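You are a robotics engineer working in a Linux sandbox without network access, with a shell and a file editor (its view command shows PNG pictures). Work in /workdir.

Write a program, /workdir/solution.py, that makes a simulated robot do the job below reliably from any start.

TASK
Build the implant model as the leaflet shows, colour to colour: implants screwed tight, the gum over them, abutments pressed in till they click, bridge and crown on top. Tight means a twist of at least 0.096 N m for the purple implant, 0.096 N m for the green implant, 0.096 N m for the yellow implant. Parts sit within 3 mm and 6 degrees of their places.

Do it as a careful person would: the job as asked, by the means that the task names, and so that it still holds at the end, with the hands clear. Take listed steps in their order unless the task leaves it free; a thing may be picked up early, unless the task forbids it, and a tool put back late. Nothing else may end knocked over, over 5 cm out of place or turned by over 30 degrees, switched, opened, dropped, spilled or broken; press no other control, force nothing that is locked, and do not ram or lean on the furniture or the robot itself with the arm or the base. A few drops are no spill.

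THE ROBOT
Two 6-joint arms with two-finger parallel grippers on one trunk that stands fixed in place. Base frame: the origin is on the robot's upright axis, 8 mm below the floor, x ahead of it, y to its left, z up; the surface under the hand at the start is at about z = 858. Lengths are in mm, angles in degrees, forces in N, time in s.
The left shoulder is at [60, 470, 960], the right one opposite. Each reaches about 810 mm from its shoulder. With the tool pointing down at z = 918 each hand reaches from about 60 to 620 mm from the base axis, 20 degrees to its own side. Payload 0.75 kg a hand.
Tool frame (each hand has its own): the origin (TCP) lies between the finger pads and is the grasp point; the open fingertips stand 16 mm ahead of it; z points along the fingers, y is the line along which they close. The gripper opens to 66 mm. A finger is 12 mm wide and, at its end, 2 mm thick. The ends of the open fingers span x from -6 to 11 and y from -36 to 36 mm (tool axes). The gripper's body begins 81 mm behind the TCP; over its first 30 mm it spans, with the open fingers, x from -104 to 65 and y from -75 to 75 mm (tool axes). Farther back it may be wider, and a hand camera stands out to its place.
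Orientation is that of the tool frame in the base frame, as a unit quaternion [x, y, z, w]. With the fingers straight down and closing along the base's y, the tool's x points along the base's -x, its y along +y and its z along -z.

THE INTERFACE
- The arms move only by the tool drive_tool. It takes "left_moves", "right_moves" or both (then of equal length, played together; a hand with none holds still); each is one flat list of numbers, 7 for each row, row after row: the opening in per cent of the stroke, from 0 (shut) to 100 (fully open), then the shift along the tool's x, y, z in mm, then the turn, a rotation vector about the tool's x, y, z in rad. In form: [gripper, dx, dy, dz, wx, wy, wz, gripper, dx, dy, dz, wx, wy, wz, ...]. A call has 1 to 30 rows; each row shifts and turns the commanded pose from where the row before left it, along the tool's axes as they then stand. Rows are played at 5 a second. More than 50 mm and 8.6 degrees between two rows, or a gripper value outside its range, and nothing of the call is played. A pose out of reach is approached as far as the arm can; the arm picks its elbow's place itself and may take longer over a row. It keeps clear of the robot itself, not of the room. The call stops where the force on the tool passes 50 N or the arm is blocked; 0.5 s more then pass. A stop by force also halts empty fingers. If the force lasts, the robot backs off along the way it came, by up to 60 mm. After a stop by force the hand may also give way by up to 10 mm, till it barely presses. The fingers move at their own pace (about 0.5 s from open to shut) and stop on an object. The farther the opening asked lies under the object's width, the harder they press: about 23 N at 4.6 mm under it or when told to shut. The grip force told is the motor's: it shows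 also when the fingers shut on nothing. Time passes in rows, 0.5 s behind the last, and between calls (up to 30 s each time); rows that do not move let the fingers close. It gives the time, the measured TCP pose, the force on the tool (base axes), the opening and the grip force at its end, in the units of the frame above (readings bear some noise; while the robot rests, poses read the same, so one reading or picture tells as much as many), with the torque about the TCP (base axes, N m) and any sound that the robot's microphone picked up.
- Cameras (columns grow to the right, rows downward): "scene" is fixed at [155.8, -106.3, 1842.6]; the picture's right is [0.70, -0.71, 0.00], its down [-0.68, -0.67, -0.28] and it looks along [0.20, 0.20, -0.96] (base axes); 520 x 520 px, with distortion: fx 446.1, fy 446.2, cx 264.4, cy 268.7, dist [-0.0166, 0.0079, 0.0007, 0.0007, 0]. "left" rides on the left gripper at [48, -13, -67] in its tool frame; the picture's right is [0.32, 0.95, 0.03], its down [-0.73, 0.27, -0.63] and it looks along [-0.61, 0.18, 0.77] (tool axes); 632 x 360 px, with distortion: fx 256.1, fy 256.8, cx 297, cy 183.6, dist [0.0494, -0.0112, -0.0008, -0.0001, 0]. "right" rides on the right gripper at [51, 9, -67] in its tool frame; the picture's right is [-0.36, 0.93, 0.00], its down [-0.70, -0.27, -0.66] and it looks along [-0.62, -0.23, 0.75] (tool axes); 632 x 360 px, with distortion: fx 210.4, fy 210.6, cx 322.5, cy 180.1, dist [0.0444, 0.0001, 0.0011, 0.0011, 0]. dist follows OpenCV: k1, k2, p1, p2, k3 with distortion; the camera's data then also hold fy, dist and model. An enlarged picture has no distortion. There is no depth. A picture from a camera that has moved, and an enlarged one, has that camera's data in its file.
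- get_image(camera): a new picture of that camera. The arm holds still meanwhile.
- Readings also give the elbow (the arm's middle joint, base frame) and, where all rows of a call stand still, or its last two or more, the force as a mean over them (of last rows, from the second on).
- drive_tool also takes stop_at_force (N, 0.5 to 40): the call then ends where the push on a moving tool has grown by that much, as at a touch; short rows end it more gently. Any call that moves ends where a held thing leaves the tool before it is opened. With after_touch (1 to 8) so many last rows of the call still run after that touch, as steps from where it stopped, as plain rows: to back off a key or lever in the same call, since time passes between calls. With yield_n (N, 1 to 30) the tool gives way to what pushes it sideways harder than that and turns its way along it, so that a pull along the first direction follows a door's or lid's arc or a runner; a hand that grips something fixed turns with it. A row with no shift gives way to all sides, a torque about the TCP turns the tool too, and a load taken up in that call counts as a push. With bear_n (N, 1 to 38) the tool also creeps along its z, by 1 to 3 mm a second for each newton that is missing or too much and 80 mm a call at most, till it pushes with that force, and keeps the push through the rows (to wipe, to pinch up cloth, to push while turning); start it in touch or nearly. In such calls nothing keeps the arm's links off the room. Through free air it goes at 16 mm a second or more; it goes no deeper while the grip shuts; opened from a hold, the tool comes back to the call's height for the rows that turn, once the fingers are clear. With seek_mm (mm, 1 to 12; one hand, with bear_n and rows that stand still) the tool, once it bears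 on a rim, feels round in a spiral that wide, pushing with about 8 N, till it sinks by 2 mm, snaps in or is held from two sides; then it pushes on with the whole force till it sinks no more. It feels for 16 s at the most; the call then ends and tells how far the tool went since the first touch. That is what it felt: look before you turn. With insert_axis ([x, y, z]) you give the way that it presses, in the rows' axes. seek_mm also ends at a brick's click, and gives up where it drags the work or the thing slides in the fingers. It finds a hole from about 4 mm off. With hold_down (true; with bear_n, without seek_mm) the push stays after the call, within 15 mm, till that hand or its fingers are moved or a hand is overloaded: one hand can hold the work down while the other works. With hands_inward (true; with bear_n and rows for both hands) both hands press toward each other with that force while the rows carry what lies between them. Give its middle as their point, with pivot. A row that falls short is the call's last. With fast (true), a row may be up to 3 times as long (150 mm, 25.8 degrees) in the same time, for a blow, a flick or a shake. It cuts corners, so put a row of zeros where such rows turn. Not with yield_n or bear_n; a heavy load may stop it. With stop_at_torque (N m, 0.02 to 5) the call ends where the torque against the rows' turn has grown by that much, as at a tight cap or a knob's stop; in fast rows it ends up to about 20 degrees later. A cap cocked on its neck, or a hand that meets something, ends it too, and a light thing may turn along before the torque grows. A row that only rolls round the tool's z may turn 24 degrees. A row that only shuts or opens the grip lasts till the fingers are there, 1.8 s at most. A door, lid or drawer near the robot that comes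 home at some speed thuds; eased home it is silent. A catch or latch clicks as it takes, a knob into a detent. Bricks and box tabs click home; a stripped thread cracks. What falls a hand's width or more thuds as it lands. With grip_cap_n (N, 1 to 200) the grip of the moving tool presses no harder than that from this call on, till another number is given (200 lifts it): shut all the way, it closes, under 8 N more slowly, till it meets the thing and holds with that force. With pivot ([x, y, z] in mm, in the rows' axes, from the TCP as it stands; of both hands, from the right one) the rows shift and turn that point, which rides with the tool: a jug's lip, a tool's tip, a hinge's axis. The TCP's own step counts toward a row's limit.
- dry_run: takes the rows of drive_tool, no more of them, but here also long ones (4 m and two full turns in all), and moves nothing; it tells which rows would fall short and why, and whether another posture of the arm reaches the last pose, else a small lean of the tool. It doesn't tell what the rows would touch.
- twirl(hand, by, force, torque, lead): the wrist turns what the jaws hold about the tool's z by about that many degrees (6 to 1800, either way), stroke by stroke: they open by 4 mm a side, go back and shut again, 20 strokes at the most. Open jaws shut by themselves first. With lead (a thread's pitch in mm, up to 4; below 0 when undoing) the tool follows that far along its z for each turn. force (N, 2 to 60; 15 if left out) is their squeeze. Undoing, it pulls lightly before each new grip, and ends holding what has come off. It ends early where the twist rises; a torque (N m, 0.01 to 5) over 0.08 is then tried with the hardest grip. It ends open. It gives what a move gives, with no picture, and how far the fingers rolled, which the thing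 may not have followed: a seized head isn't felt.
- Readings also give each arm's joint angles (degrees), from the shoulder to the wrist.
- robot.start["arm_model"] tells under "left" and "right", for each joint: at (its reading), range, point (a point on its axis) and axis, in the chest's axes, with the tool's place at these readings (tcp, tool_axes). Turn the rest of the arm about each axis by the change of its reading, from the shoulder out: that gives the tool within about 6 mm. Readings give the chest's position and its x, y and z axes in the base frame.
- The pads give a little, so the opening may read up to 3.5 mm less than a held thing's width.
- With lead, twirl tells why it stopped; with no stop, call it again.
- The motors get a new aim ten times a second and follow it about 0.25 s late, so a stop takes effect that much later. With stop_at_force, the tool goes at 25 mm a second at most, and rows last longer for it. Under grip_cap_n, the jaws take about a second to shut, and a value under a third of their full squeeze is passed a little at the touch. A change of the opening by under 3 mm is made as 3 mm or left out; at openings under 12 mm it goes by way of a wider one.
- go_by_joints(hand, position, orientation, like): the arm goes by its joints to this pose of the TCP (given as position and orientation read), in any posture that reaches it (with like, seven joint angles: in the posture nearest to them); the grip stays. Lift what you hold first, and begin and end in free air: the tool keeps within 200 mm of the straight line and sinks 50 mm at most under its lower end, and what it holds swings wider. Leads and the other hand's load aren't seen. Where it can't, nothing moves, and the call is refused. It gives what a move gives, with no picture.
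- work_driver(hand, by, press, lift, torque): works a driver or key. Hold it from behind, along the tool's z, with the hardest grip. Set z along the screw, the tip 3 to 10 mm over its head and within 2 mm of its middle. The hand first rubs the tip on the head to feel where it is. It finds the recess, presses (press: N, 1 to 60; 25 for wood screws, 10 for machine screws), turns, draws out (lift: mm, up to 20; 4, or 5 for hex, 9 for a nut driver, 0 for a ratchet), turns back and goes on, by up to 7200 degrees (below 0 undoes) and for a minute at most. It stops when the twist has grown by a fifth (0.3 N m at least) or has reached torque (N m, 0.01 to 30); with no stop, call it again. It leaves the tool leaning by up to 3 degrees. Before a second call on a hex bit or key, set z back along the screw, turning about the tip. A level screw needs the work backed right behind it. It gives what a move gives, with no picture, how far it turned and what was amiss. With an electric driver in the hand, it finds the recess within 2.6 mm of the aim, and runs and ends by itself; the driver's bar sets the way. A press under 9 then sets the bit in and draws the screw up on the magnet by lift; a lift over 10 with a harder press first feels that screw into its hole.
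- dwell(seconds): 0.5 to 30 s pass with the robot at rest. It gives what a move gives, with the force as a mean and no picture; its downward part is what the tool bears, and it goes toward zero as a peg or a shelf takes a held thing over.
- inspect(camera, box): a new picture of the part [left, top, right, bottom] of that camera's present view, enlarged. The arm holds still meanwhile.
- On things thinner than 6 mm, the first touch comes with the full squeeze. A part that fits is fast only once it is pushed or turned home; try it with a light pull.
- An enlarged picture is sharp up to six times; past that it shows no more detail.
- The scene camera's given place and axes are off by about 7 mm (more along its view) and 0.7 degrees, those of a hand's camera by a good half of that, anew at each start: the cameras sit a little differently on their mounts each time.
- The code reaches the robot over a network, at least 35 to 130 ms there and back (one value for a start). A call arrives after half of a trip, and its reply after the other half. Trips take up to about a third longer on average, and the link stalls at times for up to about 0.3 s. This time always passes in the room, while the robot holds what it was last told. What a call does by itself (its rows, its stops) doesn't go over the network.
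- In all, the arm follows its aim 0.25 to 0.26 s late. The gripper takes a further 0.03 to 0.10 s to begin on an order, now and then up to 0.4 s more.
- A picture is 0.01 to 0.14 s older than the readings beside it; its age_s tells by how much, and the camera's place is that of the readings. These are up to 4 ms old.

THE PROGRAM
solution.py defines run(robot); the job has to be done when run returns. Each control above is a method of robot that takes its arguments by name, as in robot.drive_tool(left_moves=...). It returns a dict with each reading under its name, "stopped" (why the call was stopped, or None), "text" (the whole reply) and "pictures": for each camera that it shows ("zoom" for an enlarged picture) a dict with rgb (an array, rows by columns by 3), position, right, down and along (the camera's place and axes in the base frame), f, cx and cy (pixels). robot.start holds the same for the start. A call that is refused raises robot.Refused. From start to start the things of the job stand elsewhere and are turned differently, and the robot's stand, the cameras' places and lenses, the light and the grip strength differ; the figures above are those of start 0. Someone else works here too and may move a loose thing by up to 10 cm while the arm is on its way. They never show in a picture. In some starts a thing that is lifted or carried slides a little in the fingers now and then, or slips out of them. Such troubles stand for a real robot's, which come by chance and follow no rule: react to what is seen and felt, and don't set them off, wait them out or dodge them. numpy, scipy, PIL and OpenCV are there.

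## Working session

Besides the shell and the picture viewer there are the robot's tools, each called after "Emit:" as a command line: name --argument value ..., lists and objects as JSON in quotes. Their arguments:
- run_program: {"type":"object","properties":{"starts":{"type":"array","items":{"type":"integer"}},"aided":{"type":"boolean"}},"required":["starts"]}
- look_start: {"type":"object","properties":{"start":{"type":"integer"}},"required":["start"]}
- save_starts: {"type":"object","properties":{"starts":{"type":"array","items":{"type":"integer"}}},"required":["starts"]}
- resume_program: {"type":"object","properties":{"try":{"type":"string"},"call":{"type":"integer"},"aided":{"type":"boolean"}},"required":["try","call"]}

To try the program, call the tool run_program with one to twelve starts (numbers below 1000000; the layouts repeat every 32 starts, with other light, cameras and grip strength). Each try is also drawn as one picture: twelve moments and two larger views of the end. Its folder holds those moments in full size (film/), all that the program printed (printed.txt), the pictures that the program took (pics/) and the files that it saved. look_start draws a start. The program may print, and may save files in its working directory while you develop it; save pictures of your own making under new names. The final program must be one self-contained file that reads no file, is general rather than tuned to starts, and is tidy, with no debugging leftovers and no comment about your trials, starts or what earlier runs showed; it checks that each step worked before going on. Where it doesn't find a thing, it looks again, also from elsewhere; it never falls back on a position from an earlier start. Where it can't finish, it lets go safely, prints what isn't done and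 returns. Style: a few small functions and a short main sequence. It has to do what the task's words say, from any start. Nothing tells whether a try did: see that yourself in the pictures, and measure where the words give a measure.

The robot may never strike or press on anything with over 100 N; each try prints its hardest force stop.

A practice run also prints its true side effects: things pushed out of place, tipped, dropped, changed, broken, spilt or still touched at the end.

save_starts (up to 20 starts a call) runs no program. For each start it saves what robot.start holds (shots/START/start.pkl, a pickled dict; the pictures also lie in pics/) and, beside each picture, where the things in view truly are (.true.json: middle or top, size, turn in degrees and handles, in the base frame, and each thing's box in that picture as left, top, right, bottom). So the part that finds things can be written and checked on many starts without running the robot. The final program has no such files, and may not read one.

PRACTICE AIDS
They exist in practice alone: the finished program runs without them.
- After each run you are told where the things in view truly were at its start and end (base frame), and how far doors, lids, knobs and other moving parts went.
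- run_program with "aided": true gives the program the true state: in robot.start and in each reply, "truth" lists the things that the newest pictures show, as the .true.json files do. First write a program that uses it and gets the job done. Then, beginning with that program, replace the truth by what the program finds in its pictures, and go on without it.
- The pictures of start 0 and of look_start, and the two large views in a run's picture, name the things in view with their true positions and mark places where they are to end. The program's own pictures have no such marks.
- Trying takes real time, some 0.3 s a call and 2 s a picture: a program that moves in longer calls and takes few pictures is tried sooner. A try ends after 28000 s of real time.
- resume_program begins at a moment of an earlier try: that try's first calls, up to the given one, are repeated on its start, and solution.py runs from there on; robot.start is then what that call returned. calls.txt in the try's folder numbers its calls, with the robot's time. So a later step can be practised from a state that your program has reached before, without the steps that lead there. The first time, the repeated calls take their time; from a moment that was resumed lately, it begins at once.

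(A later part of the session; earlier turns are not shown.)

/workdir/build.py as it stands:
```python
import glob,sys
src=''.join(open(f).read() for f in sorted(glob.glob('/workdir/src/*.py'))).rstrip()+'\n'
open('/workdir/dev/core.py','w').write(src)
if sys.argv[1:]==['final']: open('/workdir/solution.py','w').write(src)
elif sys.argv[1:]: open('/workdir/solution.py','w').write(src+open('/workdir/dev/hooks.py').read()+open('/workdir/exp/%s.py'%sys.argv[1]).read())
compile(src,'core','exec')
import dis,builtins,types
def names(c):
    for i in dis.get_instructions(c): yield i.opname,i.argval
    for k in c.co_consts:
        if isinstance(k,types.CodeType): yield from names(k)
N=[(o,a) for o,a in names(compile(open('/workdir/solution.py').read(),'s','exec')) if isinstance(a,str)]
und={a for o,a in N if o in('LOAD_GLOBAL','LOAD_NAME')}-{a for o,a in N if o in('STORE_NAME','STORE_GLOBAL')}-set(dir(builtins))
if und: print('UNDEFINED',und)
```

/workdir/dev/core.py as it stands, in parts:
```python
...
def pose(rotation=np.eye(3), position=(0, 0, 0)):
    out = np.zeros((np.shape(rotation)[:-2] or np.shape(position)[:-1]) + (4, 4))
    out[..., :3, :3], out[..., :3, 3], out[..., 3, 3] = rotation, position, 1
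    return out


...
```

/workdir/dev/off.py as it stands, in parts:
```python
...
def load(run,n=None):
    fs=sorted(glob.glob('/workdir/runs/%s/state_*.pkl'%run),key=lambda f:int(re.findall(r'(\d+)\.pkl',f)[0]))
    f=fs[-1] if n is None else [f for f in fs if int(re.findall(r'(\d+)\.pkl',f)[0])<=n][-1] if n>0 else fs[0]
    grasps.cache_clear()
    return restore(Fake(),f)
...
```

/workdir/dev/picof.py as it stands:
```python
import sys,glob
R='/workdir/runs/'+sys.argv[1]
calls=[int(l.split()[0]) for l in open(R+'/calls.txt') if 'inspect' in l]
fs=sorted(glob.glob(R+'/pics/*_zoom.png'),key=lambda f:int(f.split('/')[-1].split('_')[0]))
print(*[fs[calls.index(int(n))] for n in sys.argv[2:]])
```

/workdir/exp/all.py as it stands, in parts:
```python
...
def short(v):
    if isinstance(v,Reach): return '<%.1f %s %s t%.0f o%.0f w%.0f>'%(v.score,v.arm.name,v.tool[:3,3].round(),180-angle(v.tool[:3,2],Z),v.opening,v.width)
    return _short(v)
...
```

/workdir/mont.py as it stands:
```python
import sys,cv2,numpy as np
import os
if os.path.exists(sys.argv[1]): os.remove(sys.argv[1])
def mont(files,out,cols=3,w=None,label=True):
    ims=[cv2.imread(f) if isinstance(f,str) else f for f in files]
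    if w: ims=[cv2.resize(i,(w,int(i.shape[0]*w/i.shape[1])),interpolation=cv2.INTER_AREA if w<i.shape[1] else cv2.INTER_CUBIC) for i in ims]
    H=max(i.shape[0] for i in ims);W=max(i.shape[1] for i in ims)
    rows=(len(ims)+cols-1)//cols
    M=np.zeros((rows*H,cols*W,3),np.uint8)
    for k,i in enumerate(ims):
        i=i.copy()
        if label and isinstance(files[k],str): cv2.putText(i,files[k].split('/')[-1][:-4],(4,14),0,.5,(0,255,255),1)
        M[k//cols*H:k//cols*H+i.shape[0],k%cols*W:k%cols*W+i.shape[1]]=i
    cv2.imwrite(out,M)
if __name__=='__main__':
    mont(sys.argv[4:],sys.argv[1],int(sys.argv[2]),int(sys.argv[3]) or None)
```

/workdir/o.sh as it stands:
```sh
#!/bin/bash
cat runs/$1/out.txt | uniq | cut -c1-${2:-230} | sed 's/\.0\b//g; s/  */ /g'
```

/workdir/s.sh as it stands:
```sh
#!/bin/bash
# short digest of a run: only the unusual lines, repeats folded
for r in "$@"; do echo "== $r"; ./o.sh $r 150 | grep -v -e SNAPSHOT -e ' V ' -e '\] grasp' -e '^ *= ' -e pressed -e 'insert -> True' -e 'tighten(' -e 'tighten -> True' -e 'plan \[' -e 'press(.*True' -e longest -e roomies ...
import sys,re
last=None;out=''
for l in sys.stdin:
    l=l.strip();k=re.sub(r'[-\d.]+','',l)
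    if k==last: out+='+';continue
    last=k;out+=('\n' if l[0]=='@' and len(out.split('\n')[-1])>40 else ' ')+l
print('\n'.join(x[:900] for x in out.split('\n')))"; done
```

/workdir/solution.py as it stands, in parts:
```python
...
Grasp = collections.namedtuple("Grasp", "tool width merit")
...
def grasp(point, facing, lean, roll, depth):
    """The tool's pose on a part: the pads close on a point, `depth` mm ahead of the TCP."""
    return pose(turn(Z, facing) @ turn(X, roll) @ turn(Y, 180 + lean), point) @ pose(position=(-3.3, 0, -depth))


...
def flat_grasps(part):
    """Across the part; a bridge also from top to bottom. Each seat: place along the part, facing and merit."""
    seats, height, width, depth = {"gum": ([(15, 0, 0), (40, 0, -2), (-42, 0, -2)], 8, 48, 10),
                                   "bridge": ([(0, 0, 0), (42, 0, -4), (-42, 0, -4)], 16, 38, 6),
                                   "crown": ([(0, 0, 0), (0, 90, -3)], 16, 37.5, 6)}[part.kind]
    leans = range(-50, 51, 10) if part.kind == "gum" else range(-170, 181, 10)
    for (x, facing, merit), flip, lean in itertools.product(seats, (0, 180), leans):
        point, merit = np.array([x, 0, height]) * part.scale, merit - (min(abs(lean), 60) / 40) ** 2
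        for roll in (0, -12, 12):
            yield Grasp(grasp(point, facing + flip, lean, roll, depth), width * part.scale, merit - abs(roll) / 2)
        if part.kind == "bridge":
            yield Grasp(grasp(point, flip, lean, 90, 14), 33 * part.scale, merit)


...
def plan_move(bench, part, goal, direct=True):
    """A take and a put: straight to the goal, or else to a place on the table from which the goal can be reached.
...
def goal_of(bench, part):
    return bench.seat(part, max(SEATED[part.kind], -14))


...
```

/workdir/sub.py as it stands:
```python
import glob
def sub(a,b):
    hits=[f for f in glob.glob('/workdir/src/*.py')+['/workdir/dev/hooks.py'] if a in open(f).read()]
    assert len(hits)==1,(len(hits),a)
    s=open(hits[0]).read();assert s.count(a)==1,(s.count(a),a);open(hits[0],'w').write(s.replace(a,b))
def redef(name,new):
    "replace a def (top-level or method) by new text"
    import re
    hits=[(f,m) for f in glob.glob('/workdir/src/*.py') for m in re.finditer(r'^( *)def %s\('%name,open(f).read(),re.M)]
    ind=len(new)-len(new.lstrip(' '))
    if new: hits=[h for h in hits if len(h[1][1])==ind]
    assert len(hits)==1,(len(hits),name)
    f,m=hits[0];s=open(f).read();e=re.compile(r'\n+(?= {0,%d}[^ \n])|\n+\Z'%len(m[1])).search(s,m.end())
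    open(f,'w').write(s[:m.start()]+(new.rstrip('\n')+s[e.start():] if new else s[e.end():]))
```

```bash
cd /workdir && python - <<'EOF'
from sub import *
sub('''        if part.kind == "bridge":
            yield Grasp(grasp(point, flip, lean, 90, 14), 33 * part.scale, merit)
''','''        for roll, across in ((90, 33), (60, 42.5), (120, 42.5)) if part.kind == "bridge" else ():
            yield Grasp(grasp(point, flip, lean, roll, 14), across * part.scale, merit - abs(roll - 90) / 4)
''')
sub('''"""Across the part; a bridge also from top to bottom. Each seat: place along the part, facing and merit."""''','''"""Across the part; a bridge also from top to bottom or from edge to edge.

    Each seat: place along the part, facing and merit."""''')
EOF
python build.py all; echo "RESUME='/workdir/tmp/state_945.pkl'" >> solution.py; cd dev; python -u - <<'EOF'
from off import *
for n in (1000,1095):
    b=load('060_start23',n);br=b.things['bridge'];t=time.time()
    r=plan_move(b,br,goal_of(b,br))
    print(short(br.place),[x and (round(x.score,1),x.arm.name,short(x.tool),x.tool[2,1].round(2),x.width,short(x.place)) for x in r],time.time()-t)
EOF
```

```text
[534.5 -64.7 876. ] t123.4/161 h-109.1 [(np.float64(-15.0), 'right', '[524.  -62.8 882. ] t160.1/61 h-107.9', np.float64(-0.06), np.float64(40.54026219929262), '[534.5 -64.7 876. ] t123.4/161 h-109.1'), (np.float64(-11.0), 'right', '[ 516.2 -270.6  884.1] t146.1/104 h-137.5', np.float64(0.47), np.float64(40.54026219929262), '[ 524.  -274.5  872. ] t92.0/142 h-127.8')] 2.7412166595458984
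[551.6 -20.2 874.5] t123.2/164 h-106.7 [(np.float64(-13.8), 'right', '[540.3 -21.  880.2] t151.2/68 h-104.8', np.float64(-0.06), np.float64(40.54026219929262), '[551.6 -20.2 874.5] t123.2/164 h-106.7'), (np.float64(-11.5), 'right', '[ 522.7 -244.7  883.6] t139.9/100 h-134.3', np.float64(0.47), np.float64(40.54026219929262), '[ 532.3 -245.3  872. ] t92.0/151 h-119.1')] 2.0494086742401123
```

Emit:
resume_program --try "057_start23" --call 945 --aided true

```text
start 23: the program ran to its end; ended at 1919 s after 213 calls; force stops 0; side effects: none; picture: runs/061_start23/film.png
truly, at the start (base frame, mm): gum mask middle [396.0, -267.0, 855.0], turned -14.0 degrees; single crown middle [606.0, 271.0, 863.0], turned -155.0 degrees; dental bridge middle [525.0, 213.0, 863.0], turned -18.0 degrees; purple implant middle [527.0, 287.0, 858.0], turned 131.0 degrees; green implant middle [532.0, 368.0, 858.0], turned 102.0 degrees; yellow implant middle [562.0, -85.0, 857.0], turned -75.0 degrees; green abutment middle [443.0, -237.0, 857.0], turned 167.0 degrees; yellow abutment middle [400.0, -135.0, 857.0], turned 116.0 degrees; purple abutment middle [569.0, -254.0, 857.0], turned -128.0 degrees; jawbone model middle [460.0, -19.0, 875.0], turned -104.0 degrees; implant stand middle [511.0, 138.0, 870.0], turned -176.0 degrees; abutment stand middle [404.0, -186.0, 857.0], turned -104.0 degrees
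truly, at the end (base frame, mm): gum mask middle [461.0, -11.0, 909.0], turned -109.0 degrees; single crown middle [481.0, 46.0, 934.0], turned 72.0 degrees; dental bridge middle [454.0, -29.0, 934.0], turned 71.0 degrees; yellow abutment middle [481.0, 46.0, 921.0], turned 29.0 degrees; abutment stand middle [404.0, -186.0, 857.0], turned -104.0 degrees
truly, parts that move: end lamp swivel turns from -70 (shut) to 70 (open) degrees: 0 at the start, 0 to 0 on the way, 0 at the end; end lamp lower arm turns from -30 (shut) to 30 (open) degrees: 0 at the start, 0 to 0 on the way, 0 at the end; end lamp upper arm turns from -35 (shut) to 35 (open) degrees: 0 at the start, 0 to 0 on the way, 0 at the end; syringe screw plunger turns from 0 (shut) to 360 (open) degrees: 0 at the start, 0 to 0 on the way, 0 at the end; syringe screw plunger turns from 0 (shut) to 360 (open) degrees: 0 at the start, 0 to 0 on the way, 0 at the end; syringe screw plunger turns from 0 (shut) to 360 (open) degrees: 0 at the start, 0 to 0 on the way, 0 at the end; syringe screw plunger turns from 0 (shut) to 360 (open) degrees: 0 at the start, 0 to 0 on the way, 0 at the end; teaching lamp swivel turns from -70 (shut) to 70 (open) degrees: -0 at the start, -0 to -0 on the way, -0 at the end
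VERDICT OK False
```

```bash
cd /workdir && python build.py final; rm -rf tmp/src_061; cp -r src tmp/src_061; ./s.sh 061_start23 | cut -c1-600; cat exp/chaos_tail.py; tail -3 exp/chaos.py
```

```text
== 061_start23
 @955bridge [981] examined [992] hold 0.48 [0. 0. 0. 0. 0. 0.]+ <1000 drive_tool> right hand out of reach, approached as far as the arm can: row 21 (row 21: the arm can't take that pose from this posture; short [1001] travel(right [ 85 -12 100 0 92 0])! [1032] examined [1045] hold 0.55 [0. 0. 0. 0. 0. 0.] [1078] examined sits [-0.7 -0.2 16.8] t0.7/120 h-179.8
@1110crown sits [ 0.1 -0.6 16.4] t0.7/163 h-179.6 VERDICT OK False real 619.1362614631653

DROPPED={};RNG=None;CHANCE=dict(implant=.3,abutment=.45,gum=.9,bridge=.9,crown=.9)
_ga=Spy.__getattr__
def ga(s,name):
    f=_ga(s,name)
    if name!='drive_tool': return f
    def g(**k):
        global RNG
        key=[n for n in k if n.endswith('_moves')][0];arm=B.arms[key[0]=='r'];rows=np.reshape(k[key],(-1,7))
        if RNG is None: RNG=np.random.default_rng(int(abs(s.start['left_position'][0])*10)+SEED)
        if arm.held and arm.held.kind!='stand' and len(rows)>6 and arm.held not in DROPPED and any(x.name=='travel' for x in traceback.extract_stack()) and RNG.random()<.7:
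            DROPPED[arm.held]=1
            if RNG.random()<CHANCE[arm.held.kind]:
                i=RNG.integers(0,min(len(rows)-2,22));rows[i:,0]=min(100,(arm.width+14)/.66);rows=np.vstack([rows,np.zeros((4,7))])[:30];rows[i+3:,0]=0
                print('  CHAOS drop',arm.held.name,SPY.n+1,sys._getframe(3).f_code.co_name,'row',i,'of',len(rows));k[key]=rows.ravel().tolist()
                return f(**k)
        return f(**k)
    return g
Spy.__getattr__=ga
GONE=[];_sw=sweep
def sweep(b,t): return t not in GONE and _sw(b,t)
_mount=mount
def mount(b,p):
    need={'abutment':[p.colour+' implant'],'bridge':['purple abutment','green abutment'],'crown':['yellow abutment']}.get(p.kind,[])
    if any(b.things[n].level is None for n in need): return print('SKIP',p.name)
    try: _mount(b,p)
    except Trouble as e:
        put_away(b)
        if 'not found' in str(e): p.place=None;GONE.append(p)
        put_away(b)
        if 'not found' in str(e): p.place=None;GONE.append(p)
SEED=5;CHANCE=dict(implant=0,abutment=0,gum=0,bridge=.6,crown=1)
```

```bash
cd /workdir && (cat exp/all.py exp/chaos_tail.py; echo "SEED=11;CHANCE=dict(implant=.15,abutment=.2,gum=.6,bridge=.6,crown=.6)") > exp/chaos.py && python build.py chaos && tail -1 solution.py
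```

```text
SEED=11;CHANCE=dict(implant=.15,abutment=.2,gum=.6,bridge=.6,crown=.6)
```

Emit:
run_program --starts '[54,55,56,57,58,59,60,61,62,63]' --aided true

```text
start 54: the program ran to its end; ended at 1799 s after 1060 calls; force stops 0; side effects: none; picture: runs/062_start54/film.png
truly, at the start (base frame, mm): gum mask middle [415.0, -311.0, 864.0], turned 7.0 degrees; single crown middle [262.0, 274.0, 873.0], turned -17.0 degrees; dental bridge middle [318.0, 188.0, 873.0], turned 12.0 degrees; purple implant middle [412.0, 266.0, 867.0], turned -157.0 degrees; green implant middle [279.0, 331.0, 867.0], turned -46.0 degrees; yellow implant middle [475.0, 115.0, 867.0], turned 28.0 degrees; green abutment middle [510.0, -275.0, 866.0], turned -80.0 degrees; yellow abutment middle [302.0, -8.0, 866.0], turned -34.0 degrees; purple abutment middle [501.0, -170.0, 872.0], turned 161.0 degrees; implant stand middle [368.0, 107.0, 874.0], turned -88.0 degrees; abutment stand middle [421.0, -204.0, 880.0], turned -42.0 degrees; jawbone model middle [366.0, -53.0, 884.0], turned -96.0 degrees; end lamp lower arm middle [637.0, -160.0, 1135.0], turned to 0.0 degrees (shut -30.0, open 30.0); end lamp swivel middle [607.0, -183.0, 903.0], turned to 0.0 degrees (shut -70.0, open 70.0); implant model leaflet middle [626.0, 114.0, 982.0], turned -99.0 degrees
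truly, at the end (base frame, mm): gum mask middle [364.0, -51.0, 917.0], turned -95.0 degrees; single crown middle [262.0, 274.0, 873.0], turned -17.0 degrees; dental bridge middle [362.0, -70.0, 941.0], turned 85.0 degrees; green implant middle [358.0, -109.0, 903.0], turned 127.0 degrees; yellow implant middle [370.0, 8.0, 903.0], turned 165.0 degrees; yellow abutment middle [192.0, 39.0, 55.0], turned 170.0 degrees; purple abutment middle [366.0, -31.0, 929.0], turned -34.0 degrees; implant stand middle [368.0, 105.0, 874.0], turned -87.0 degrees; abutment stand middle [388.0, -205.0, 880.0], turned -70.0 degrees; jawbone model middle [364.0, -50.0, 884.0], turned -95.0 degrees
truly, parts that move: end lamp lower arm turns from -30 (shut) to 30 (open) degrees: 0 at the start, 0 to 0 on the way, 0 at the end; end lamp swivel turns from -70 (shut) to 70 (open) degrees: 0 at the start, 0 to 0 on the way, 0 at the end; teaching lamp lower arm turns from -30 (shut) to 30 (open) degrees: 0 at the start, 0 to 0 on the way, 0 at the end; syringe screw plunger turns from 0 (shut) to 360 (open) degrees: -0 at the start, -0 to -0 on the way, -0 at the end; teaching lamp swivel turns from -70 (shut) to 70 (open) degrees: -0 at the start, -0 to -0 on the way, -0 at the end; syringe screw plunger turns from 0 (shut) to 360 (open) degrees: 0 at the start, 0 to 0 on the way, 0 at the end; syringe screw plunger turns from 0 (shut) to 360 (open) degrees: -0 at the start, -0 to -0 on the way, -0 at the end; syringe screw plunger turns from 0 (shut) to 360 (open) degrees: 0 at the start, 0 to 0 on the way, 0 at the end
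VERDICT 2 False

start 55: the program ran to its end; ended at 2230 s after 1310 calls; force stops 0; side effects: none; picture: runs/062_start55/film.png
truly, at the start (base frame, mm): gum mask middle [396.0, -267.0, 855.0], turned -14.0 degrees; single crown middle [606.0, 271.0, 863.0], turned -155.0 degrees; dental bridge middle [525.0, 213.0, 863.0], turned -18.0 degrees; purple implant middle [529.0, 291.0, 858.0], turned 74.0 degrees; green implant middle [534.0, 370.0, 858.0], turned 103.0 degrees; yellow implant middle [559.0, -81.0, 857.0], turned -157.0 degrees; green abutment middle [432.0, -246.0, 862.0], turned -147.0 degrees; yellow abutment middle [400.0, -130.0, 857.0], turned -153.0 degrees; purple abutment middle [533.0, -274.0, 857.0], turned 123.0 degrees; abutment stand middle [404.0, -186.0, 857.0], turned -104.0 degrees; jawbone model middle [460.0, -19.0, 875.0], turned -104.0 degrees; implant stand middle [511.0, 138.0, 870.0], turned -176.0 degrees; end lamp lower arm middle [698.0, -194.0, 1125.0], turned to 0.0 degrees (shut -30.0, open 30.0); end lamp swivel middle [663.0, -208.0, 893.0], turned to 0.0 degrees (shut -70.0, open 70.0)
truly, at the end (base frame, mm): gum mask middle [446.0, -4.0, 909.0], turned -98.0 degrees; single crown middle [455.0, 56.0, 934.0], turned -99.0 degrees; dental bridge middle [443.0, -24.0, 934.0], turned -98.0 degrees; abutment stand middle [404.0, -186.0, 857.0], turned -104.0 degrees; jawbone model middle [446.0, -4.0, 875.0], turned -98.0 degrees
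truly, parts that move: end lamp lower arm turns from -30 (shut) to 30 (open) degrees: 0 at the start, 0 to 0 on the way, 0 at the end; end lamp swivel turns from -70 (shut) to 70 (open) degrees: 0 at the start, 0 to 0 on the way, 0 at the end; teaching lamp lower arm turns from -30 (shut) to 30 (open) degrees: 0 at the start, 0 to 0 on the way, 0 at the end; teaching lamp swivel turns from -70 (shut) to 70 (open) degrees: -0 at the start, -0 to -0 on the way, -0 at the end; syringe screw plunger turns from 0 (shut) to 360 (open) degrees: 0 at the start, 0 to 0 on the way, 0 at the end; syringe screw plunger turns from 0 (shut) to 360 (open) degrees: 0 at the start, 0 to 0 on the way, 0 at the end; syringe screw plunger turns from 0 (shut) to 360 (open) degrees: 0 at the start, 0 to 0 on the way, 0 at the end; syringe screw plunger turns from 0 (shut) to 360 (open) degrees: 0 at the start, 0 to 0 on the way, 0 at the end
VERDICT OK False

start 56: the program ran to its end; ended at 5322 s after 2994 calls; force stops 1, the hardest at 50 N; side effects: none; picture: runs/062_start56/film.png
truly, at the start (base frame, mm): gum mask middle [428.0, -315.0, 853.0], turned -12.0 degrees; single crown middle [642.0, 284.0, 862.0], turned -105.0 degrees; dental bridge middle [498.0, 218.0, 862.0], turned 153.0 degrees; purple implant middle [535.0, -46.0, 856.0], turned -32.0 degrees; green implant middle [359.0, 45.0, 856.0], turned 142.0 degrees; yellow implant middle [558.0, 311.0, 856.0], turned -22.0 degrees; green abutment middle [560.0, -203.0, 855.0], turned -136.0 degrees; yellow abutment middle [526.0, -208.0, 855.0], turned -29.0 degrees; purple abutment middle [534.0, -281.0, 855.0], turned -17.0 degrees; abutment stand middle [407.0, -201.0, 869.0], turned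 -113.0 degrees; jawbone model middle [433.0, -33.0, 874.0], turned -104.0 degrees; end lamp lower arm middle [672.0, -210.0, 1123.0], turned to 0.0 degrees (shut -30.0, open 30.0); end lamp swivel middle [637.0, -223.0, 892.0], turned to 0.0 degrees (shut -70.0, open 70.0); implant stand middle [480.0, 128.0, 863.0], turned -103.0 degrees
truly, at the end (base frame, mm): gum mask middle [432.0, -32.0, 909.0], turned -104.0 degrees; single crown middle [642.0, 284.0, 862.0], turned -105.0 degrees; dental bridge middle [507.0, 212.0, 862.0], turned 152.0 degrees; purple implant middle [437.0, -12.0, 894.0], turned 8.0 degrees; yellow implant middle [447.0, 28.0, 894.0], turned 144.0 degrees; purple abutment middle [418.0, 139.0, 855.0], turned -62.0 degrees; abutment stand middle [407.0, -201.0, 869.0], turned -113.0 degrees; jawbone model middle [432.0, -32.0, 874.0], turned -104.0 degrees
truly, parts that move: end lamp lower arm turns from -30 (shut) to 30 (open) degrees: 0 at the start, -4.6 to 0 on the way, -4.6 at the end; end lamp swivel turns from -70 (shut) to 70 (open) degrees: 0 at the start, 0 to 0.1 on the way, 0.1 at the end; end lamp upper arm turns from -35 (shut) to 35 (open) degrees: 0 at the start, 0 to 0 on the way, 0 at the end; teaching lamp lower arm turns from -30 (shut) to 30 (open) degrees: 0 at the start, 0 to 0 on the way, 0 at the end; teaching lamp swivel turns from -70 (shut) to 70 (open) degrees: -0 at the start, -0 to -0 on the way, -0 at the end; syringe screw plunger turns from 0 (shut) to 360 (open) degrees: 0 at the start, 0 to 0 on the way, 0 at the end; syringe screw plunger turns from 0 (shut) to 360 (open) degrees: -0 at the start, -0 to -0 on the way, -0 at the end; syringe screw plunger turns from 0 (shut) to 360 (open) degrees: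 0 at the start, 0 to 0 on the way, 0 at the end
VERDICT 3 False

start 57: the program ran to its end; ended at 4627 s after 2332 calls; force stops 1, the hardest at 50 N; side effects: im gum on the floor; im bridge on the floor; picture: runs/062_start57/film.png
truly, at the start (base frame, mm): gum mask middle [610.0, -341.0, 858.0], turned 176.0 degrees; single crown middle [393.0, 142.0, 866.0], turned 43.0 degrees; dental bridge middle [552.0, 197.0, 866.0], turned 107.0 degrees; purple implant middle [447.0, 189.0, 861.0], turned 166.0 degrees; green implant middle [390.0, 283.0, 861.0], turned -89.0 degrees; yellow implant middle [588.0, 67.0, 860.0], turned 176.0 degrees; green abutment middle [578.0, -14.0, 860.0], turned -123.0 degrees; yellow abutment middle [473.0, -316.0, 860.0], turned -137.0 degrees; purple abutment middle [421.0, -359.0, 865.0], turned 179.0 degrees; jawbone model middle [498.0, -93.0, 877.0], turned -81.0 degrees; abutment stand middle [539.0, -256.0, 860.0], turned -85.0 degrees; teaching lamp swivel middle [664.0, 588.0, 896.0], turned to -0.0 degrees (shut -70.0, open 70.0); teaching lamp lower arm middle [714.0, 616.0, 1113.0], turned to 0.0 degrees (shut -30.0, open 30.0); implant stand middle [492.0, 70.0, 873.0], turned 17.0 degrees; end lamp lower arm middle [782.0, -175.0, 1128.0], turned to 0.0 degrees (shut -30.0, open 30.0); end lamp swivel middle [754.0, -200.0, 896.0], turned to 0.0 degrees (shut -70.0, open 70.0)
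truly, at the end (base frame, mm): gum mask middle [506.0, -449.0, 8.0], turned -12.0 degrees; single crown middle [468.0, -42.0, 935.0], turned -76.0 degrees; dental bridge middle [429.0, 34.0, 18.0], turned 100.0 degrees; purple implant middle [477.0, -80.0, 897.0], turned 120.0 degrees; green implant middle [495.0, -156.0, 897.0], turned 38.0 degrees; green abutment middle [495.0, -156.0, 923.0], turned 133.0 degrees; purple abutment middle [477.0, -80.0, 923.0], turned 114.0 degrees
truly, parts that move: teaching lamp swivel turns from -70 (shut) to 70 (open) degrees: -0 at the start, -0 to -0 on the way, -0 at the end; teaching lamp lower arm turns from -30 (shut) to 30 (open) degrees: 0 at the start, 0 to 0 on the way, 0 at the end; end lamp lower arm turns from -30 (shut) to 30 (open) degrees: 0 at the start, 0 to 0 on the way, 0 at the end; end lamp swivel turns from -70 (shut) to 70 (open) degrees: 0 at the start, 0 to 0 on the way, 0 at the end; syringe screw plunger turns from 0 (shut) to 360 (open) degrees: 0 at the start, 0 to 0 on the way, 0 at the end; syringe screw plunger turns from 0 (shut) to 360 (open) degrees: 0 at the start, 0 to 0 on the way, 0 at the end; syringe screw plunger turns from 0 (shut) to 360 (open) degrees: 0 at the start, 0 to 0 on the way, 0 at the end; syringe screw plunger turns from 0 (shut) to 360 (open) degrees: 0 at the start, 0 to 0 on the way, 0 at the end
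VERDICT 2 False

start 58: the program ran to its end; ended at 3623 s after 1847 calls; force stops 0; side effects: none; picture: runs/062_start58/film.png
truly, at the start (base frame, mm): gum mask middle [414.0, -196.0, 860.0], turned 2.0 degrees; single crown middle [518.0, 440.0, 869.0], turned -121.0 degrees; dental bridge middle [444.0, 297.0, 869.0], turned -8.0 degrees; purple implant middle [358.0, 423.0, 863.0], turned 107.0 degrees; green implant middle [482.0, 24.0, 863.0], turned -168.0 degrees; yellow implant middle [471.0, 106.0, 863.0], turned -129.0 degrees; green abutment middle [493.0, -132.0, 862.0], turned -151.0 degrees; yellow abutment middle [508.0, -55.0, 862.0], turned -24.0 degrees; purple abutment middle [389.0, -69.0, 867.0], turned 38.0 degrees; jawbone model middle [368.0, 43.0, 880.0], turned -88.0 degrees; implant stand middle [374.0, 221.0, 870.0], turned -109.0 degrees; abutment stand middle [388.0, -122.0, 876.0], turned 175.0 degrees; end lamp lower arm middle [647.0, -61.0, 1130.0], turned to 0.0 degrees (shut -30.0, open 30.0); end lamp swivel middle [617.0, -83.0, 898.0], turned to 0.0 degrees (shut -70.0, open 70.0); implant model leaflet middle [665.0, 162.0, 978.0], turned -93.0 degrees
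truly, at the end (base frame, mm): gum mask middle [367.0, 43.0, 914.0], turned -88.0 degrees; single crown middle [518.0, 440.0, 869.0], turned -121.0 degrees; dental bridge middle [444.0, 297.0, 869.0], turned -8.0 degrees; purple implant middle [367.0, 63.0, 900.0], turned -166.0 degrees; green implant middle [482.0, 24.0, 863.0], turned -168.0 degrees; yellow implant middle [471.0, 106.0, 863.0], turned -129.0 degrees; green abutment middle [493.0, -132.0, 862.0], turned -151.0 degrees; yellow abutment middle [508.0, -55.0, 862.0], turned -24.0 degrees; purple abutment middle [367.0, 63.0, 926.0], turned 49.0 degrees; implant stand middle [374.0, 221.0, 870.0], turned -109.0 degrees; abutment stand middle [389.0, -122.0, 876.0], turned 177.0 degrees; jawbone model middle [367.0, 43.0, 880.0], turned -88.0 degrees
truly, parts that move: end lamp lower arm turns from -30 (shut) to 30 (open) degrees: 0 at the start, 0 to 0 on the way, 0 at the end; end lamp swivel turns from -70 (shut) to 70 (open) degrees: 0 at the start, 0 to 0 on the way, 0 at the end; teaching lamp lower arm turns from -30 (shut) to 30 (open) degrees: 0 at the start, 0 to 0 on the way, 0 at the end; syringe screw plunger turns from 0 (shut) to 360 (open) degrees: 0 at the start, 0 to 0 on the way, 0 at the end; syringe screw plunger turns from 0 (shut) to 360 (open) degrees: 0 at the start, 0 to 0 on the way, 0 at the end; syringe screw plunger turns from 0 (shut) to 360 (open) degrees: 0 at the start, 0 to 0 on the way, 0 at the end; syringe screw plunger turns from 0 (shut) to 360 (open) degrees: 0 at the start, 0 to 0 on the way, 0 at the end; syringe screw plunger turns from 0 (shut) to 360 (open) degrees: 0 at the start, 0 to 0 on the way, 0 at the end
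VERDICT 6 False

start 59: the program ran to its end; ended at 2004 s after 1178 calls; force stops 0; side effects: none; picture: runs/062_start59/film.png
truly, at the start (base frame, mm): gum mask middle [514.0, -314.0, 857.0], turned 10.0 degrees; single crown middle [461.0, 330.0, 866.0], turned 87.0 degrees; dental bridge middle [485.0, 237.0, 866.0], turned -168.0 degrees; purple implant middle [585.0, -67.0, 860.0], turned -84.0 degrees; green implant middle [550.0, 310.0, 861.0], turned -6.0 degrees; yellow implant middle [577.0, 64.0, 860.0], turned 17.0 degrees; green abutment middle [491.0, -269.0, 859.0], turned -140.0 degrees; yellow abutment middle [620.0, -119.0, 859.0], turned -42.0 degrees; purple abutment middle [549.0, -236.0, 865.0], turned -167.0 degrees; implant stand middle [464.0, 130.0, 873.0], turned -175.0 degrees; jawbone model middle [481.0, -46.0, 878.0], turned -80.0 degrees; abutment stand middle [509.0, -207.0, 860.0], turned -80.0 degrees
truly, at the end (base frame, mm): gum mask middle [469.0, -37.0, 912.0], turned -79.0 degrees; single crown middle [458.0, 21.0, 937.0], turned -83.0 degrees; dental bridge middle [473.0, -57.0, 937.0], turned 101.0 degrees; purple implant middle [465.0, -18.0, 897.0], turned 54.0 degrees; green implant middle [481.0, -97.0, 897.0], turned 28.0 degrees; yellow implant middle [458.0, 21.0, 897.0], turned 92.0 degrees; implant stand middle [464.0, 130.0, 873.0], turned -175.0 degrees
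truly, parts that move: end lamp swivel turns from -70 (shut) to 70 (open) degrees: 0 at the start, 0 to 0 on the way, 0 at the end; end lamp lower arm turns from -30 (shut) to 30 (open) degrees: 0 at the start, 0 to 0 on the way, 0 at the end; syringe screw plunger turns from 0 (shut) to 360 (open) degrees: -0 at the start, -0 to -0 on the way, -0 at the end; teaching lamp lower arm turns from -30 (shut) to 30 (open) degrees: 0 at the start, 0 to 0 on the way, 0 at the end; syringe screw plunger turns from 0 (shut) to 360 (open) degrees: -0 at the start, -0 to -0 on the way, -0 at the end; syringe screw plunger turns from 0 (shut) to 360 (open) degrees: -0 at the start, -0 to -0 on the way, -0 at the end; syringe screw plunger turns from 0 (shut) to 360 (open) degrees: -0 at the start, -0 to -0 on the way, -0 at the end; syringe screw plunger turns from 0 (shut) to 360 (open) degrees: 0 at the start, 0 to 0 on the way, 0 at the end
VERDICT OK False

start 60: the program ran to its end; ended at 1711 s after 1078 calls; force stops 0; side effects: none; picture: runs/062_start60/film.png
truly, at the start (base frame, mm): gum mask middle [496.0, -245.0, 866.0], turned 2.0 degrees; single crown middle [547.0, 317.0, 874.0], turned 80.0 degrees; dental bridge middle [469.0, 248.0, 874.0], turned -4.0 degrees; purple implant middle [344.0, -60.0, 869.0], turned 150.0 degrees; green implant middle [385.0, 138.0, 869.0], turned -157.0 degrees; yellow implant middle [420.0, 373.0, 868.0], turned 112.0 degrees; green abutment middle [512.0, -40.0, 868.0], turned -157.0 degrees; yellow abutment middle [341.0, 49.0, 868.0], turned 172.0 degrees; purple abutment middle [570.0, 28.0, 873.0], turned -37.0 degrees; implant stand middle [489.0, 164.0, 882.0], turned -35.0 degrees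; abutment stand middle [445.0, -158.0, 882.0], turned -138.0 degrees; jawbone model middle [446.0, 4.0, 886.0], turned -100.0 degrees; end lamp lower arm middle [700.0, -152.0, 1136.0], turned to 0.0 degrees (shut -30.0, open 30.0); implant model leaflet middle [715.0, 84.0, 985.0], turned -94.0 degrees; end lamp swivel middle [666.0, -169.0, 904.0], turned to 0.0 degrees (shut -70.0, open 70.0)
truly, at the end (base frame, mm): gum mask middle [443.0, 5.0, 921.0], turned -98.0 degrees; single crown middle [452.0, 66.0, 947.0], turned 82.0 degrees; dental bridge middle [440.0, -14.0, 947.0], turned -98.0 degrees; purple implant middle [446.0, 26.0, 906.0], turned -100.0 degrees; green implant middle [434.0, -55.0, 906.0], turned -158.0 degrees; yellow abutment middle [452.0, 67.0, 933.0], turned 12.0 degrees; abutment stand middle [445.0, -158.0, 882.0], turned -138.0 degrees; jawbone model middle [443.0, 6.0, 886.0], turned -98.0 degrees
truly, parts that move: end lamp lower arm turns from -30 (shut) to 30 (open) degrees: 0 at the start, 0 to 0 on the way, 0 at the end; end lamp swivel turns from -70 (shut) to 70 (open) degrees: 0 at the start, 0 to 0 on the way, 0 at the end; syringe screw plunger turns from 0 (shut) to 360 (open) degrees: 0 at the start, 0 to 0 on the way, 0 at the end; teaching lamp lower arm turns from -30 (shut) to 30 (open) degrees: 0 at the start, 0 to 0 on the way, 0 at the end; syringe screw plunger turns from 0 (shut) to 360 (open) degrees: 0 at the start, 0 to 0 on the way, 0 at the end; syringe screw plunger turns from 0 (shut) to 360 (open) degrees: 0 at the start, 0 to 0 on the way, 0 at the end; syringe screw plunger turns from 0 (shut) to 360 (open) degrees: 0 at the start, 0 to 0 on the way, 0 at the end; teaching lamp swivel turns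 from -70 (shut) to 70 (open) degrees: -0 at the start, -0 to -0 on the way, -0 at the end
VERDICT OK False

start 61: the program ran to its end; ended at 1200 s after 782 calls; force stops 0; side effects: none; picture: runs/062_start61/film.png
truly, at the start (base frame, mm): gum mask middle [444.0, -358.0, 848.0], turned 16.0 degrees; single crown middle [503.0, 142.0, 857.0], turned -1.0 degrees; dental bridge middle [500.0, -54.0, 857.0], turned 93.0 degrees; purple implant middle [363.0, 220.0, 851.0], turned 9.0 degrees; green implant middle [432.0, 227.0, 852.0], turned 147.0 degrees; yellow implant middle [519.0, 288.0, 851.0], turned -57.0 degrees; green abutment middle [522.0, -163.0, 850.0], turned -176.0 degrees; yellow abutment middle [563.0, -244.0, 851.0], turned -180.0 degrees; purple abutment middle [377.0, -303.0, 856.0], turned 144.0 degrees; abutment stand middle [428.0, -257.0, 851.0], turned -93.0 degrees; implant stand middle [419.0, 87.0, 858.0], turned -113.0 degrees; jawbone model middle [408.0, -86.0, 869.0], turned -74.0 degrees; end lamp lower arm middle [687.0, -202.0, 1119.0], turned to 0.0 degrees (shut -30.0, open 30.0); end lamp swivel middle [656.0, -223.0, 887.0], turned to 0.0 degrees (shut -70.0, open 70.0); implant model leaflet middle [645.0, 79.0, 965.0], turned -90.0 degrees
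truly, at the end (base frame, mm): gum mask middle [398.0, -90.0, 903.0], turned -74.0 degrees; single crown middle [382.0, -32.0, 928.0], turned -73.0 degrees; dental bridge middle [404.0, -109.0, 928.0], turned 106.0 degrees; purple implant middle [393.0, -70.0, 888.0], turned 158.0 degrees; jawbone model middle [399.0, -90.0, 869.0], turned -74.0 degrees; implant stand middle [419.0, 87.0, 858.0], turned -113.0 degrees; abutment stand middle [428.0, -257.0, 851.0], turned -93.0 degrees
truly, parts that move: end lamp lower arm turns from -30 (shut) to 30 (open) degrees: 0 at the start, 0 to 0 on the way, 0 at the end; end lamp swivel turns from -70 (shut) to 70 (open) degrees: 0 at the start, 0 to 0 on the way, 0 at the end; teaching lamp lower arm turns from -30 (shut) to 30 (open) degrees: 0 at the start, 0 to 0 on the way, 0 at the end; teaching lamp swivel turns from -70 (shut) to 70 (open) degrees: -0 at the start, -0 to -0 on the way, -0 at the end; syringe screw plunger turns from 0 (shut) to 360 (open) degrees: 0 at the start, 0 to 0 on the way, 0 at the end; syringe screw plunger turns from 0 (shut) to 360 (open) degrees: 0 at the start, 0 to 0 on the way, 0 at the end; syringe screw plunger turns from 0 (shut) to 360 (open) degrees: 0 at the start, 0 to 0 on the way, 0 at the end; syringe screw plunger turns from 0 (shut) to 360 (open) degrees: 0 at the start, 0 to 0 on the way, 0 at the end
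VERDICT OK False

start 62: the program ran to its end; ended at 2957 s after 1376 calls; force stops 0; side effects: none; picture: runs/062_start62/film.png
truly, at the start (base frame, mm): gum mask middle [435.0, -278.0, 857.0], turned -18.0 degrees; single crown middle [378.0, 322.0, 866.0], turned 4.0 degrees; dental bridge middle [451.0, 231.0, 866.0], turned -9.0 degrees; purple implant middle [529.0, 301.0, 860.0], turned 52.0 degrees; green implant middle [504.0, 40.0, 861.0], turned 29.0 degrees; yellow implant middle [469.0, 407.0, 860.0], turned 123.0 degrees; green abutment middle [285.0, -219.0, 859.0], turned -143.0 degrees; yellow abutment middle [464.0, -118.0, 865.0], turned 143.0 degrees; purple abutment middle [530.0, -209.0, 865.0], turned 65.0 degrees; jawbone model middle [397.0, -5.0, 878.0], turned -96.0 degrees; implant stand middle [425.0, 157.0, 874.0], turned -53.0 degrees; abutment stand middle [432.0, -183.0, 860.0], turned -111.0 degrees; end lamp lower arm middle [660.0, -143.0, 1128.0], turned to 0.0 degrees (shut -30.0, open 30.0); end lamp swivel middle [627.0, -161.0, 896.0], turned to 0.0 degrees (shut -70.0, open 70.0); implant model leaflet middle [677.0, 142.0, 977.0], turned -106.0 degrees
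truly, at the end (base frame, mm): gum mask middle [394.0, -4.0, 913.0], turned -94.0 degrees; single crown middle [399.0, 58.0, 939.0], turned -95.0 degrees; dental bridge middle [393.0, -24.0, 939.0], turned 86.0 degrees; purple implant middle [396.0, 17.0, 898.0], turned 21.0 degrees; green implant middle [390.0, -64.0, 898.0], turned 137.0 degrees; yellow implant middle [399.0, 58.0, 898.0], turned 80.0 degrees; implant stand middle [424.0, 154.0, 874.0], turned -106.0 degrees; jawbone model middle [394.0, -3.0, 878.0], turned -94.0 degrees; abutment stand middle [432.0, -183.0, 860.0], turned -111.0 degrees
truly, parts that move: end lamp lower arm turns from -30 (shut) to 30 (open) degrees: 0 at the start, 0 to 0 on the way, 0 at the end; end lamp swivel turns from -70 (shut) to 70 (open) degrees: 0 at the start, 0 to 0 on the way, 0 at the end; syringe screw plunger turns from 0 (shut) to 360 (open) degrees: -0 at the start, -0 to -0 on the way, -0 at the end; syringe screw plunger turns from 0 (shut) to 360 (open) degrees: 0 at the start, 0 to 0 on the way, 0 at the end; syringe screw plunger turns from 0 (shut) to 360 (open) degrees: -0 at the start, -0 to -0 on the way, -0 at the end; teaching lamp lower arm turns from -30 (shut) to 30 (open) degrees: 0 at the start, 0 to 0 on the way, 0 at the end; syringe screw plunger turns from 0 (shut) to 360 (open) degrees: -0 at the start, -0 to -0 on the way, -0 at the end; teaching lamp swivel turns from -70 (shut) to 70 (open) degrees: -0 at the start, -0 to -0 on the way, -0 at the end
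VERDICT OK False

start 63: the program ran to its end; ended at 2016 s after 1381 calls; force stops 0; side effects: none; picture: runs/062_start63/film.png
truly, at the start (base frame, mm): gum mask middle [380.0, -322.0, 855.0], turned -5.0 degrees; single crown middle [294.0, 177.0, 864.0], turned -14.0 degrees; dental bridge middle [410.0, 176.0, 864.0], turned -22.0 degrees; purple implant middle [462.0, 308.0, 858.0], turned 113.0 degrees; green implant middle [456.0, -3.0, 859.0], turned -150.0 degrees; yellow implant middle [277.0, -175.0, 858.0], turned -71.0 degrees; green abutment middle [435.0, -83.0, 857.0], turned -160.0 degrees; yellow abutment middle [431.0, -285.0, 857.0], turned 118.0 degrees; purple abutment middle [458.0, -165.0, 857.0], turned -172.0 degrees; implant stand middle [386.0, 87.0, 872.0], turned -25.0 degrees; jawbone model middle [363.0, -77.0, 876.0], turned -93.0 degrees; abutment stand middle [390.0, -245.0, 858.0], turned -91.0 degrees; end lamp lower arm middle [632.0, -203.0, 1125.0], turned to 0.0 degrees (shut -30.0, open 30.0); implant model leaflet middle [621.0, 59.0, 971.0], turned -97.0 degrees; end lamp swivel middle [601.0, -223.0, 893.0], turned to 0.0 degrees (shut -70.0, open 70.0)
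truly, at the end (base frame, mm): gum mask middle [355.0, -81.0, 912.0], turned -91.0 degrees; single crown middle [356.0, -17.0, 938.0], turned 87.0 degrees; dental bridge middle [354.0, -101.0, 938.0], turned -91.0 degrees; green implant middle [354.0, -143.0, 897.0], turned -63.0 degrees; yellow implant middle [356.0, -17.0, 897.0], turned 76.0 degrees; yellow abutment middle [356.0, -17.0, 925.0], turned 13.0 degrees; jawbone model middle [355.0, -80.0, 876.0], turned -91.0 degrees; implant stand middle [386.0, 87.0, 872.0], turned -25.0 degrees; abutment stand middle [402.0, -224.0, 858.0], turned -91.0 degrees
truly, parts that move: end lamp lower arm turns from -30 (shut) to 30 (open) degrees: 0 at the start, 0 to 0 on the way, 0 at the end; end lamp swivel turns from -70 (shut) to 70 (open) degrees: 0 at the start, 0 to 0 on the way, 0 at the end; syringe screw plunger turns from 0 (shut) to 360 (open) degrees: -0 at the start, -0 to -0 on the way, 0 at the end; syringe screw plunger turns from 0 (shut) to 360 (open) degrees: -0 at the start, -0 to -0 on the way, -0 at the end; syringe screw plunger turns from 0 (shut) to 360 (open) degrees: -0 at the start, -0 to -0 on the way, -0 at the end; syringe screw plunger turns from 0 (shut) to 360 (open) degrees: 0 at the start, 0 to 0 on the way, 0 at the end; syringe screw plunger turns from 0 (shut) to 360 (open) degrees: -0 at the start, -0 to -0 on the way, -0 at the end; teaching lamp swivel turns from -70 (shut) to 70 (open) degrees: -0 at the start, -0 to -0 on the way, -0 at the end
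VERDICT OK False
```

```bash
cd /workdir && python build.py final; ./o.sh 062_start58 170 | grep -v SNAPSHOT | head -30
```

```text
[7 3s] search(jaw scene ()) -> False
[12 3s] search(jaw scene ()) -> False
[17 3s] search(jaw scene ()) -> False
[22 3s] search(jaw scene ()) -> False
[27 3s] search(jaw scene ()) -> False
[32 3s] search(jaw scene ()) -> False
[37 3s] search(jaw scene ()) -> False
[98 104s] search(left lamp scene ()) -> False
[100 111s] search(left lamp left ()) -> False
[103 113s] search(left lamp left ()) -> False
[106 120s] search(right lamp scene ()) -> False
[116 131s] search(tall stand scene ()) -> False
[119 131s] search(bridge scene ()) -> False
[125 131s] search(crown scene ()) -> False
[125 131s] search(yellow implant scene ()) -> False
[126 131s] search(green implant scene ()) -> False
[126 131s] search(yellow abutment scene ()) -> False
[128 131s] search(purple abutment scene ()) -> False
[129 131s] search(green abutment scene ()) -> False
scale 0.9493041265095934
 = jaw [364.8 43.7 852.9] t0/0 h-88.6 | err [0. 0. 0.] true [368, 43, 880] 0 -88
 = leaflet [466.5 117.7 852.8] t0.1/-165 h-95.3 | err [-194.9 -45. -3.6] true [665, 162, 978] 0 -93
 = gum [ 409.2 -194.4 853.2] t0.3/116 h1.6 | err [-1.6 1. 0.4] true [414, -196, 860] 0 2
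 = bridge None | err None true [444, 297, 869] 0 -8
 = crown None | err None true [518, 440, 869] 0 -121
 = tall stand None | err None true [374, 221, 870] 0 -109
 = low stand [ 383.5 -110.6 876. ] t90.9/-89 h1.4 | err [-1.1 1.2 -0.1] true [388, -122, 876] 90 175
 = left lamp None
 = right lamp [614.6 -83.8 853. ] t0.2/119 h-148.4
 = yellow implant None | err None true [471, 106, 863] 79 -129
```

```bash
cd /workdir; ls runs/062_start58/fits | grep -i leaf; python mont.py tmp/m.png 3 430 runs/062_start58/pics/000_scene.png $(python dev/picof.py 062_start58 3) runs/062_start58/fits/*leaflet.jpg
```

```text
0097_leaflet.jpg
```

View /workdir/tmp/m.png

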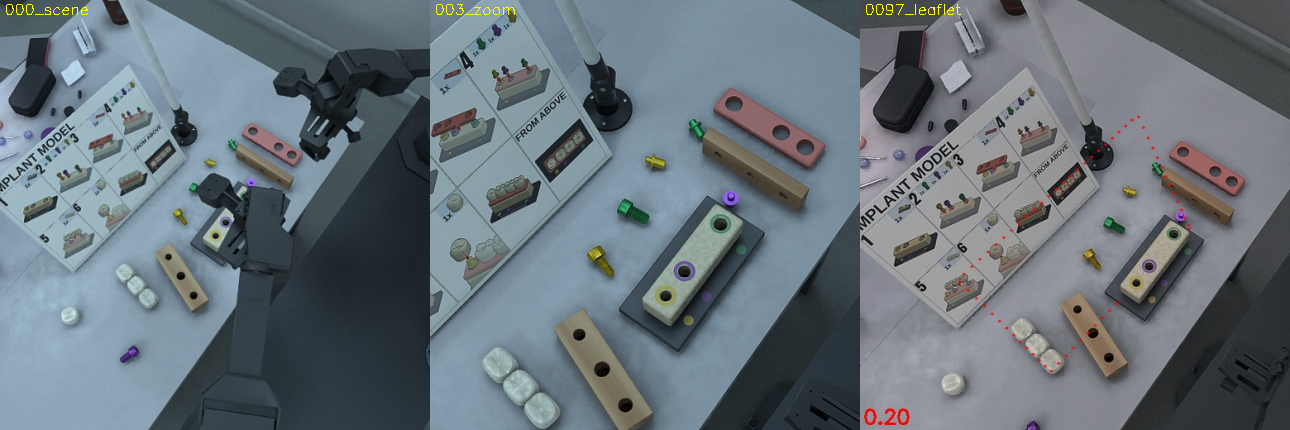

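```bash
cd /workdir; cd dev && cat > cast.py <<'EOF'
from off import *
def old_cast(rgb):
    rgb = rgb[::3, ::3].reshape(-1, 3) + 1.0
    grey = (rgb.min(1) > .45 * np.percentile(rgb[:, 1], 90)) & (np.ptp(rgb, axis=1) < .2 * rgb.max(1))
    rgb = np.vstack([rgb[grey & (rgb.max(1) < 250)], np.ones(3)])
    return np.median(rgb / rgb.mean(1, keepdims=True), axis=0)
def new_cast(rgb):
    rgb, hue = rgb[::3, ::3].reshape(-1, 3) + 1.0, np.ones(3)
    for tint in (.4, .2, .2):
        even = rgb / hue
        grey = (even.min(1) > .45 * np.percentile(even[:, 1], 90)) & (np.ptp(even, axis=1) < tint * even.max(1))
        greys = np.vstack([rgb[grey & (rgb.max(1) < 250)], hue])
        hue = np.median(greys / greys.mean(1, keepdims=True), axis=0)
    return hue
def rd(f):
    d=json.load(open(f[:-3]+'json'));d['rgb']=cv2.imread(f)[:,:,::-1]
    return d,pose(Rotation.from_matrix(np.transpose([d[k] for k in ("right","down","along")])).as_matrix(),d['position'])
RUNS={}
for R in sorted(glob.glob('/workdir/runs/0[3-9]*')):
    if os.path.exists(R+'/pics/003_zoom.png') and os.path.exists(R+'/pics/030_zoom.png'): RUNS[int(R.split('start')[1])]=R
EOF
python -u - <<'EOF'
from cast import *
np.set_printoptions(precision=3)
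D=[];H=[]
for s,R in sorted(RUNS.items()):
    P=[rd(R+'/pics/%03d_zoom.png'%k)[0]['rgb'] for k in (3,4,5)]
    o,n=[np.median([f(p) for p in P],axis=0) for f in (old_cast,new_cast)]
    D.append((np.ptp(o/n),s,o,n))
    hp=[]
    for f in sorted(glob.glob(R+'/pics/0[0-9][0-9]_zoom.png')):
        if json.load(open(f[:-3]+'json'))['position'][2]<1500: hp.append(cv2.imread(f)[:,:,::-1])
        if len(hp)==24: break
    for P in (hp[:12],hp[12:]):
        if len(P)==12:
            o,n=[np.median([f(p) for p in P],axis=0) for f in (old_cast,new_cast)];H.append((np.ptp(o/n),s,o,n))
for name,L in (('scene',D),('hand',H)):
    print(name,len(L),np.percentile([d[0] for d in L],[50,75,90,95]),'cast',np.percentile([np.ptp(d[3])/max(d[3]) for d in L],[50,90,97,100]))
    for d in sorted(L,key=lambda d:-d[0])[:6]: print('  ',round(d[0],3),*d[1:])
EOF
```

```text
Traceback (most recent call last):
  File "<stdin>", line 5, in <module>
  File "/workdir/dev/cast.py", line 16, in rd
    d=json.load(open(f[:-3]+'json'));d['rgb']=cv2.imread(f)[:,:,::-1]
                ~~~~^^^^^^^^^^^^^^^
FileNotFoundError: [Errno 2] No such file or directory: '/workdir/runs/062_start55/pics/005_zoom.json'
```

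```bash
cd /workdir/dev && python -u - <<'EOF'
from cast import *
np.set_printoptions(precision=3)
D=[];H=[]
for s,R in sorted(RUNS.items()):
    fs=sorted(glob.glob(R+'/pics/[01][0-9][0-9]_zoom.png'))
    P=[rd(f)[0]['rgb'] for f in fs[:3]]
    o,n=[np.median([f(p) for p in P],axis=0) for f in (old_cast,new_cast)]
    D.append((np.ptp(o/n),s,o,n))
    hp=[]
    for f in fs:
        if json.load(open(f[:-3]+'json'))['position'][2]<1500: hp.append(cv2.imread(f)[:,:,::-1])
        if len(hp)==24: break
    for P in (hp[:12],hp[12:]):
        if len(P)==12:
            o,n=[np.median([f(p) for p in P],axis=0) for f in (old_cast,new_cast)];H.append((np.ptp(o/n),s,o,n))
for name,L in (('scene',D),('hand',H)):
    print(name,len(L),np.percentile([d[0] for d in L],[50,75,90,95]),'cast',np.percentile([np.ptp(d[3])/max(d[3]) for d in L],[50,90,97,100]))
    for d in sorted(L,key=lambda d:-d[0])[:6]: print('  ',round(d[0],3),*d[1:])
EOF
```

```text
scene 65 [0.001 0.001 0.006 0.023] cast [0.074 0.162 0.205 0.237]
   0.065 58 [0.889 1.03  1.082] [0.864 1.015 1.122]
   0.064 63 [1.102 1.002 0.896] [1.126 1.015 0.86 ]
   0.063 176 [1.102 0.963 0.935] [1.126 0.969 0.897]
   0.027 60 [1.039 1.033 0.931] [1.046 1.036 0.912]
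   0.009 144 [1.084 1.002 0.917] [1.088 1.004 0.912]
   0.007 106 [1.075 1.008 0.918] [1.079 1.009 0.914]
hand 129 [0.001 0.003 0.005 0.014] cast [0.073 0.156 0.202 0.241]
   0.064 63 [1.1  1.01 0.89] [1.128 1.014 0.856]
   0.034 63 [1.095 1.018 0.888] [1.11  1.018 0.87 ]
   0.033 176 [1.106 0.965 0.93 ] [1.122 0.968 0.913]
   0.026 229 [1.08  1.017 0.902] [1.086 1.025 0.886]
   0.02 231 [1.102 0.988 0.911] [1.108 0.992 0.898]
   0.016 46 [1.129 0.961 0.911] [1.137 0.963 0.903]
```

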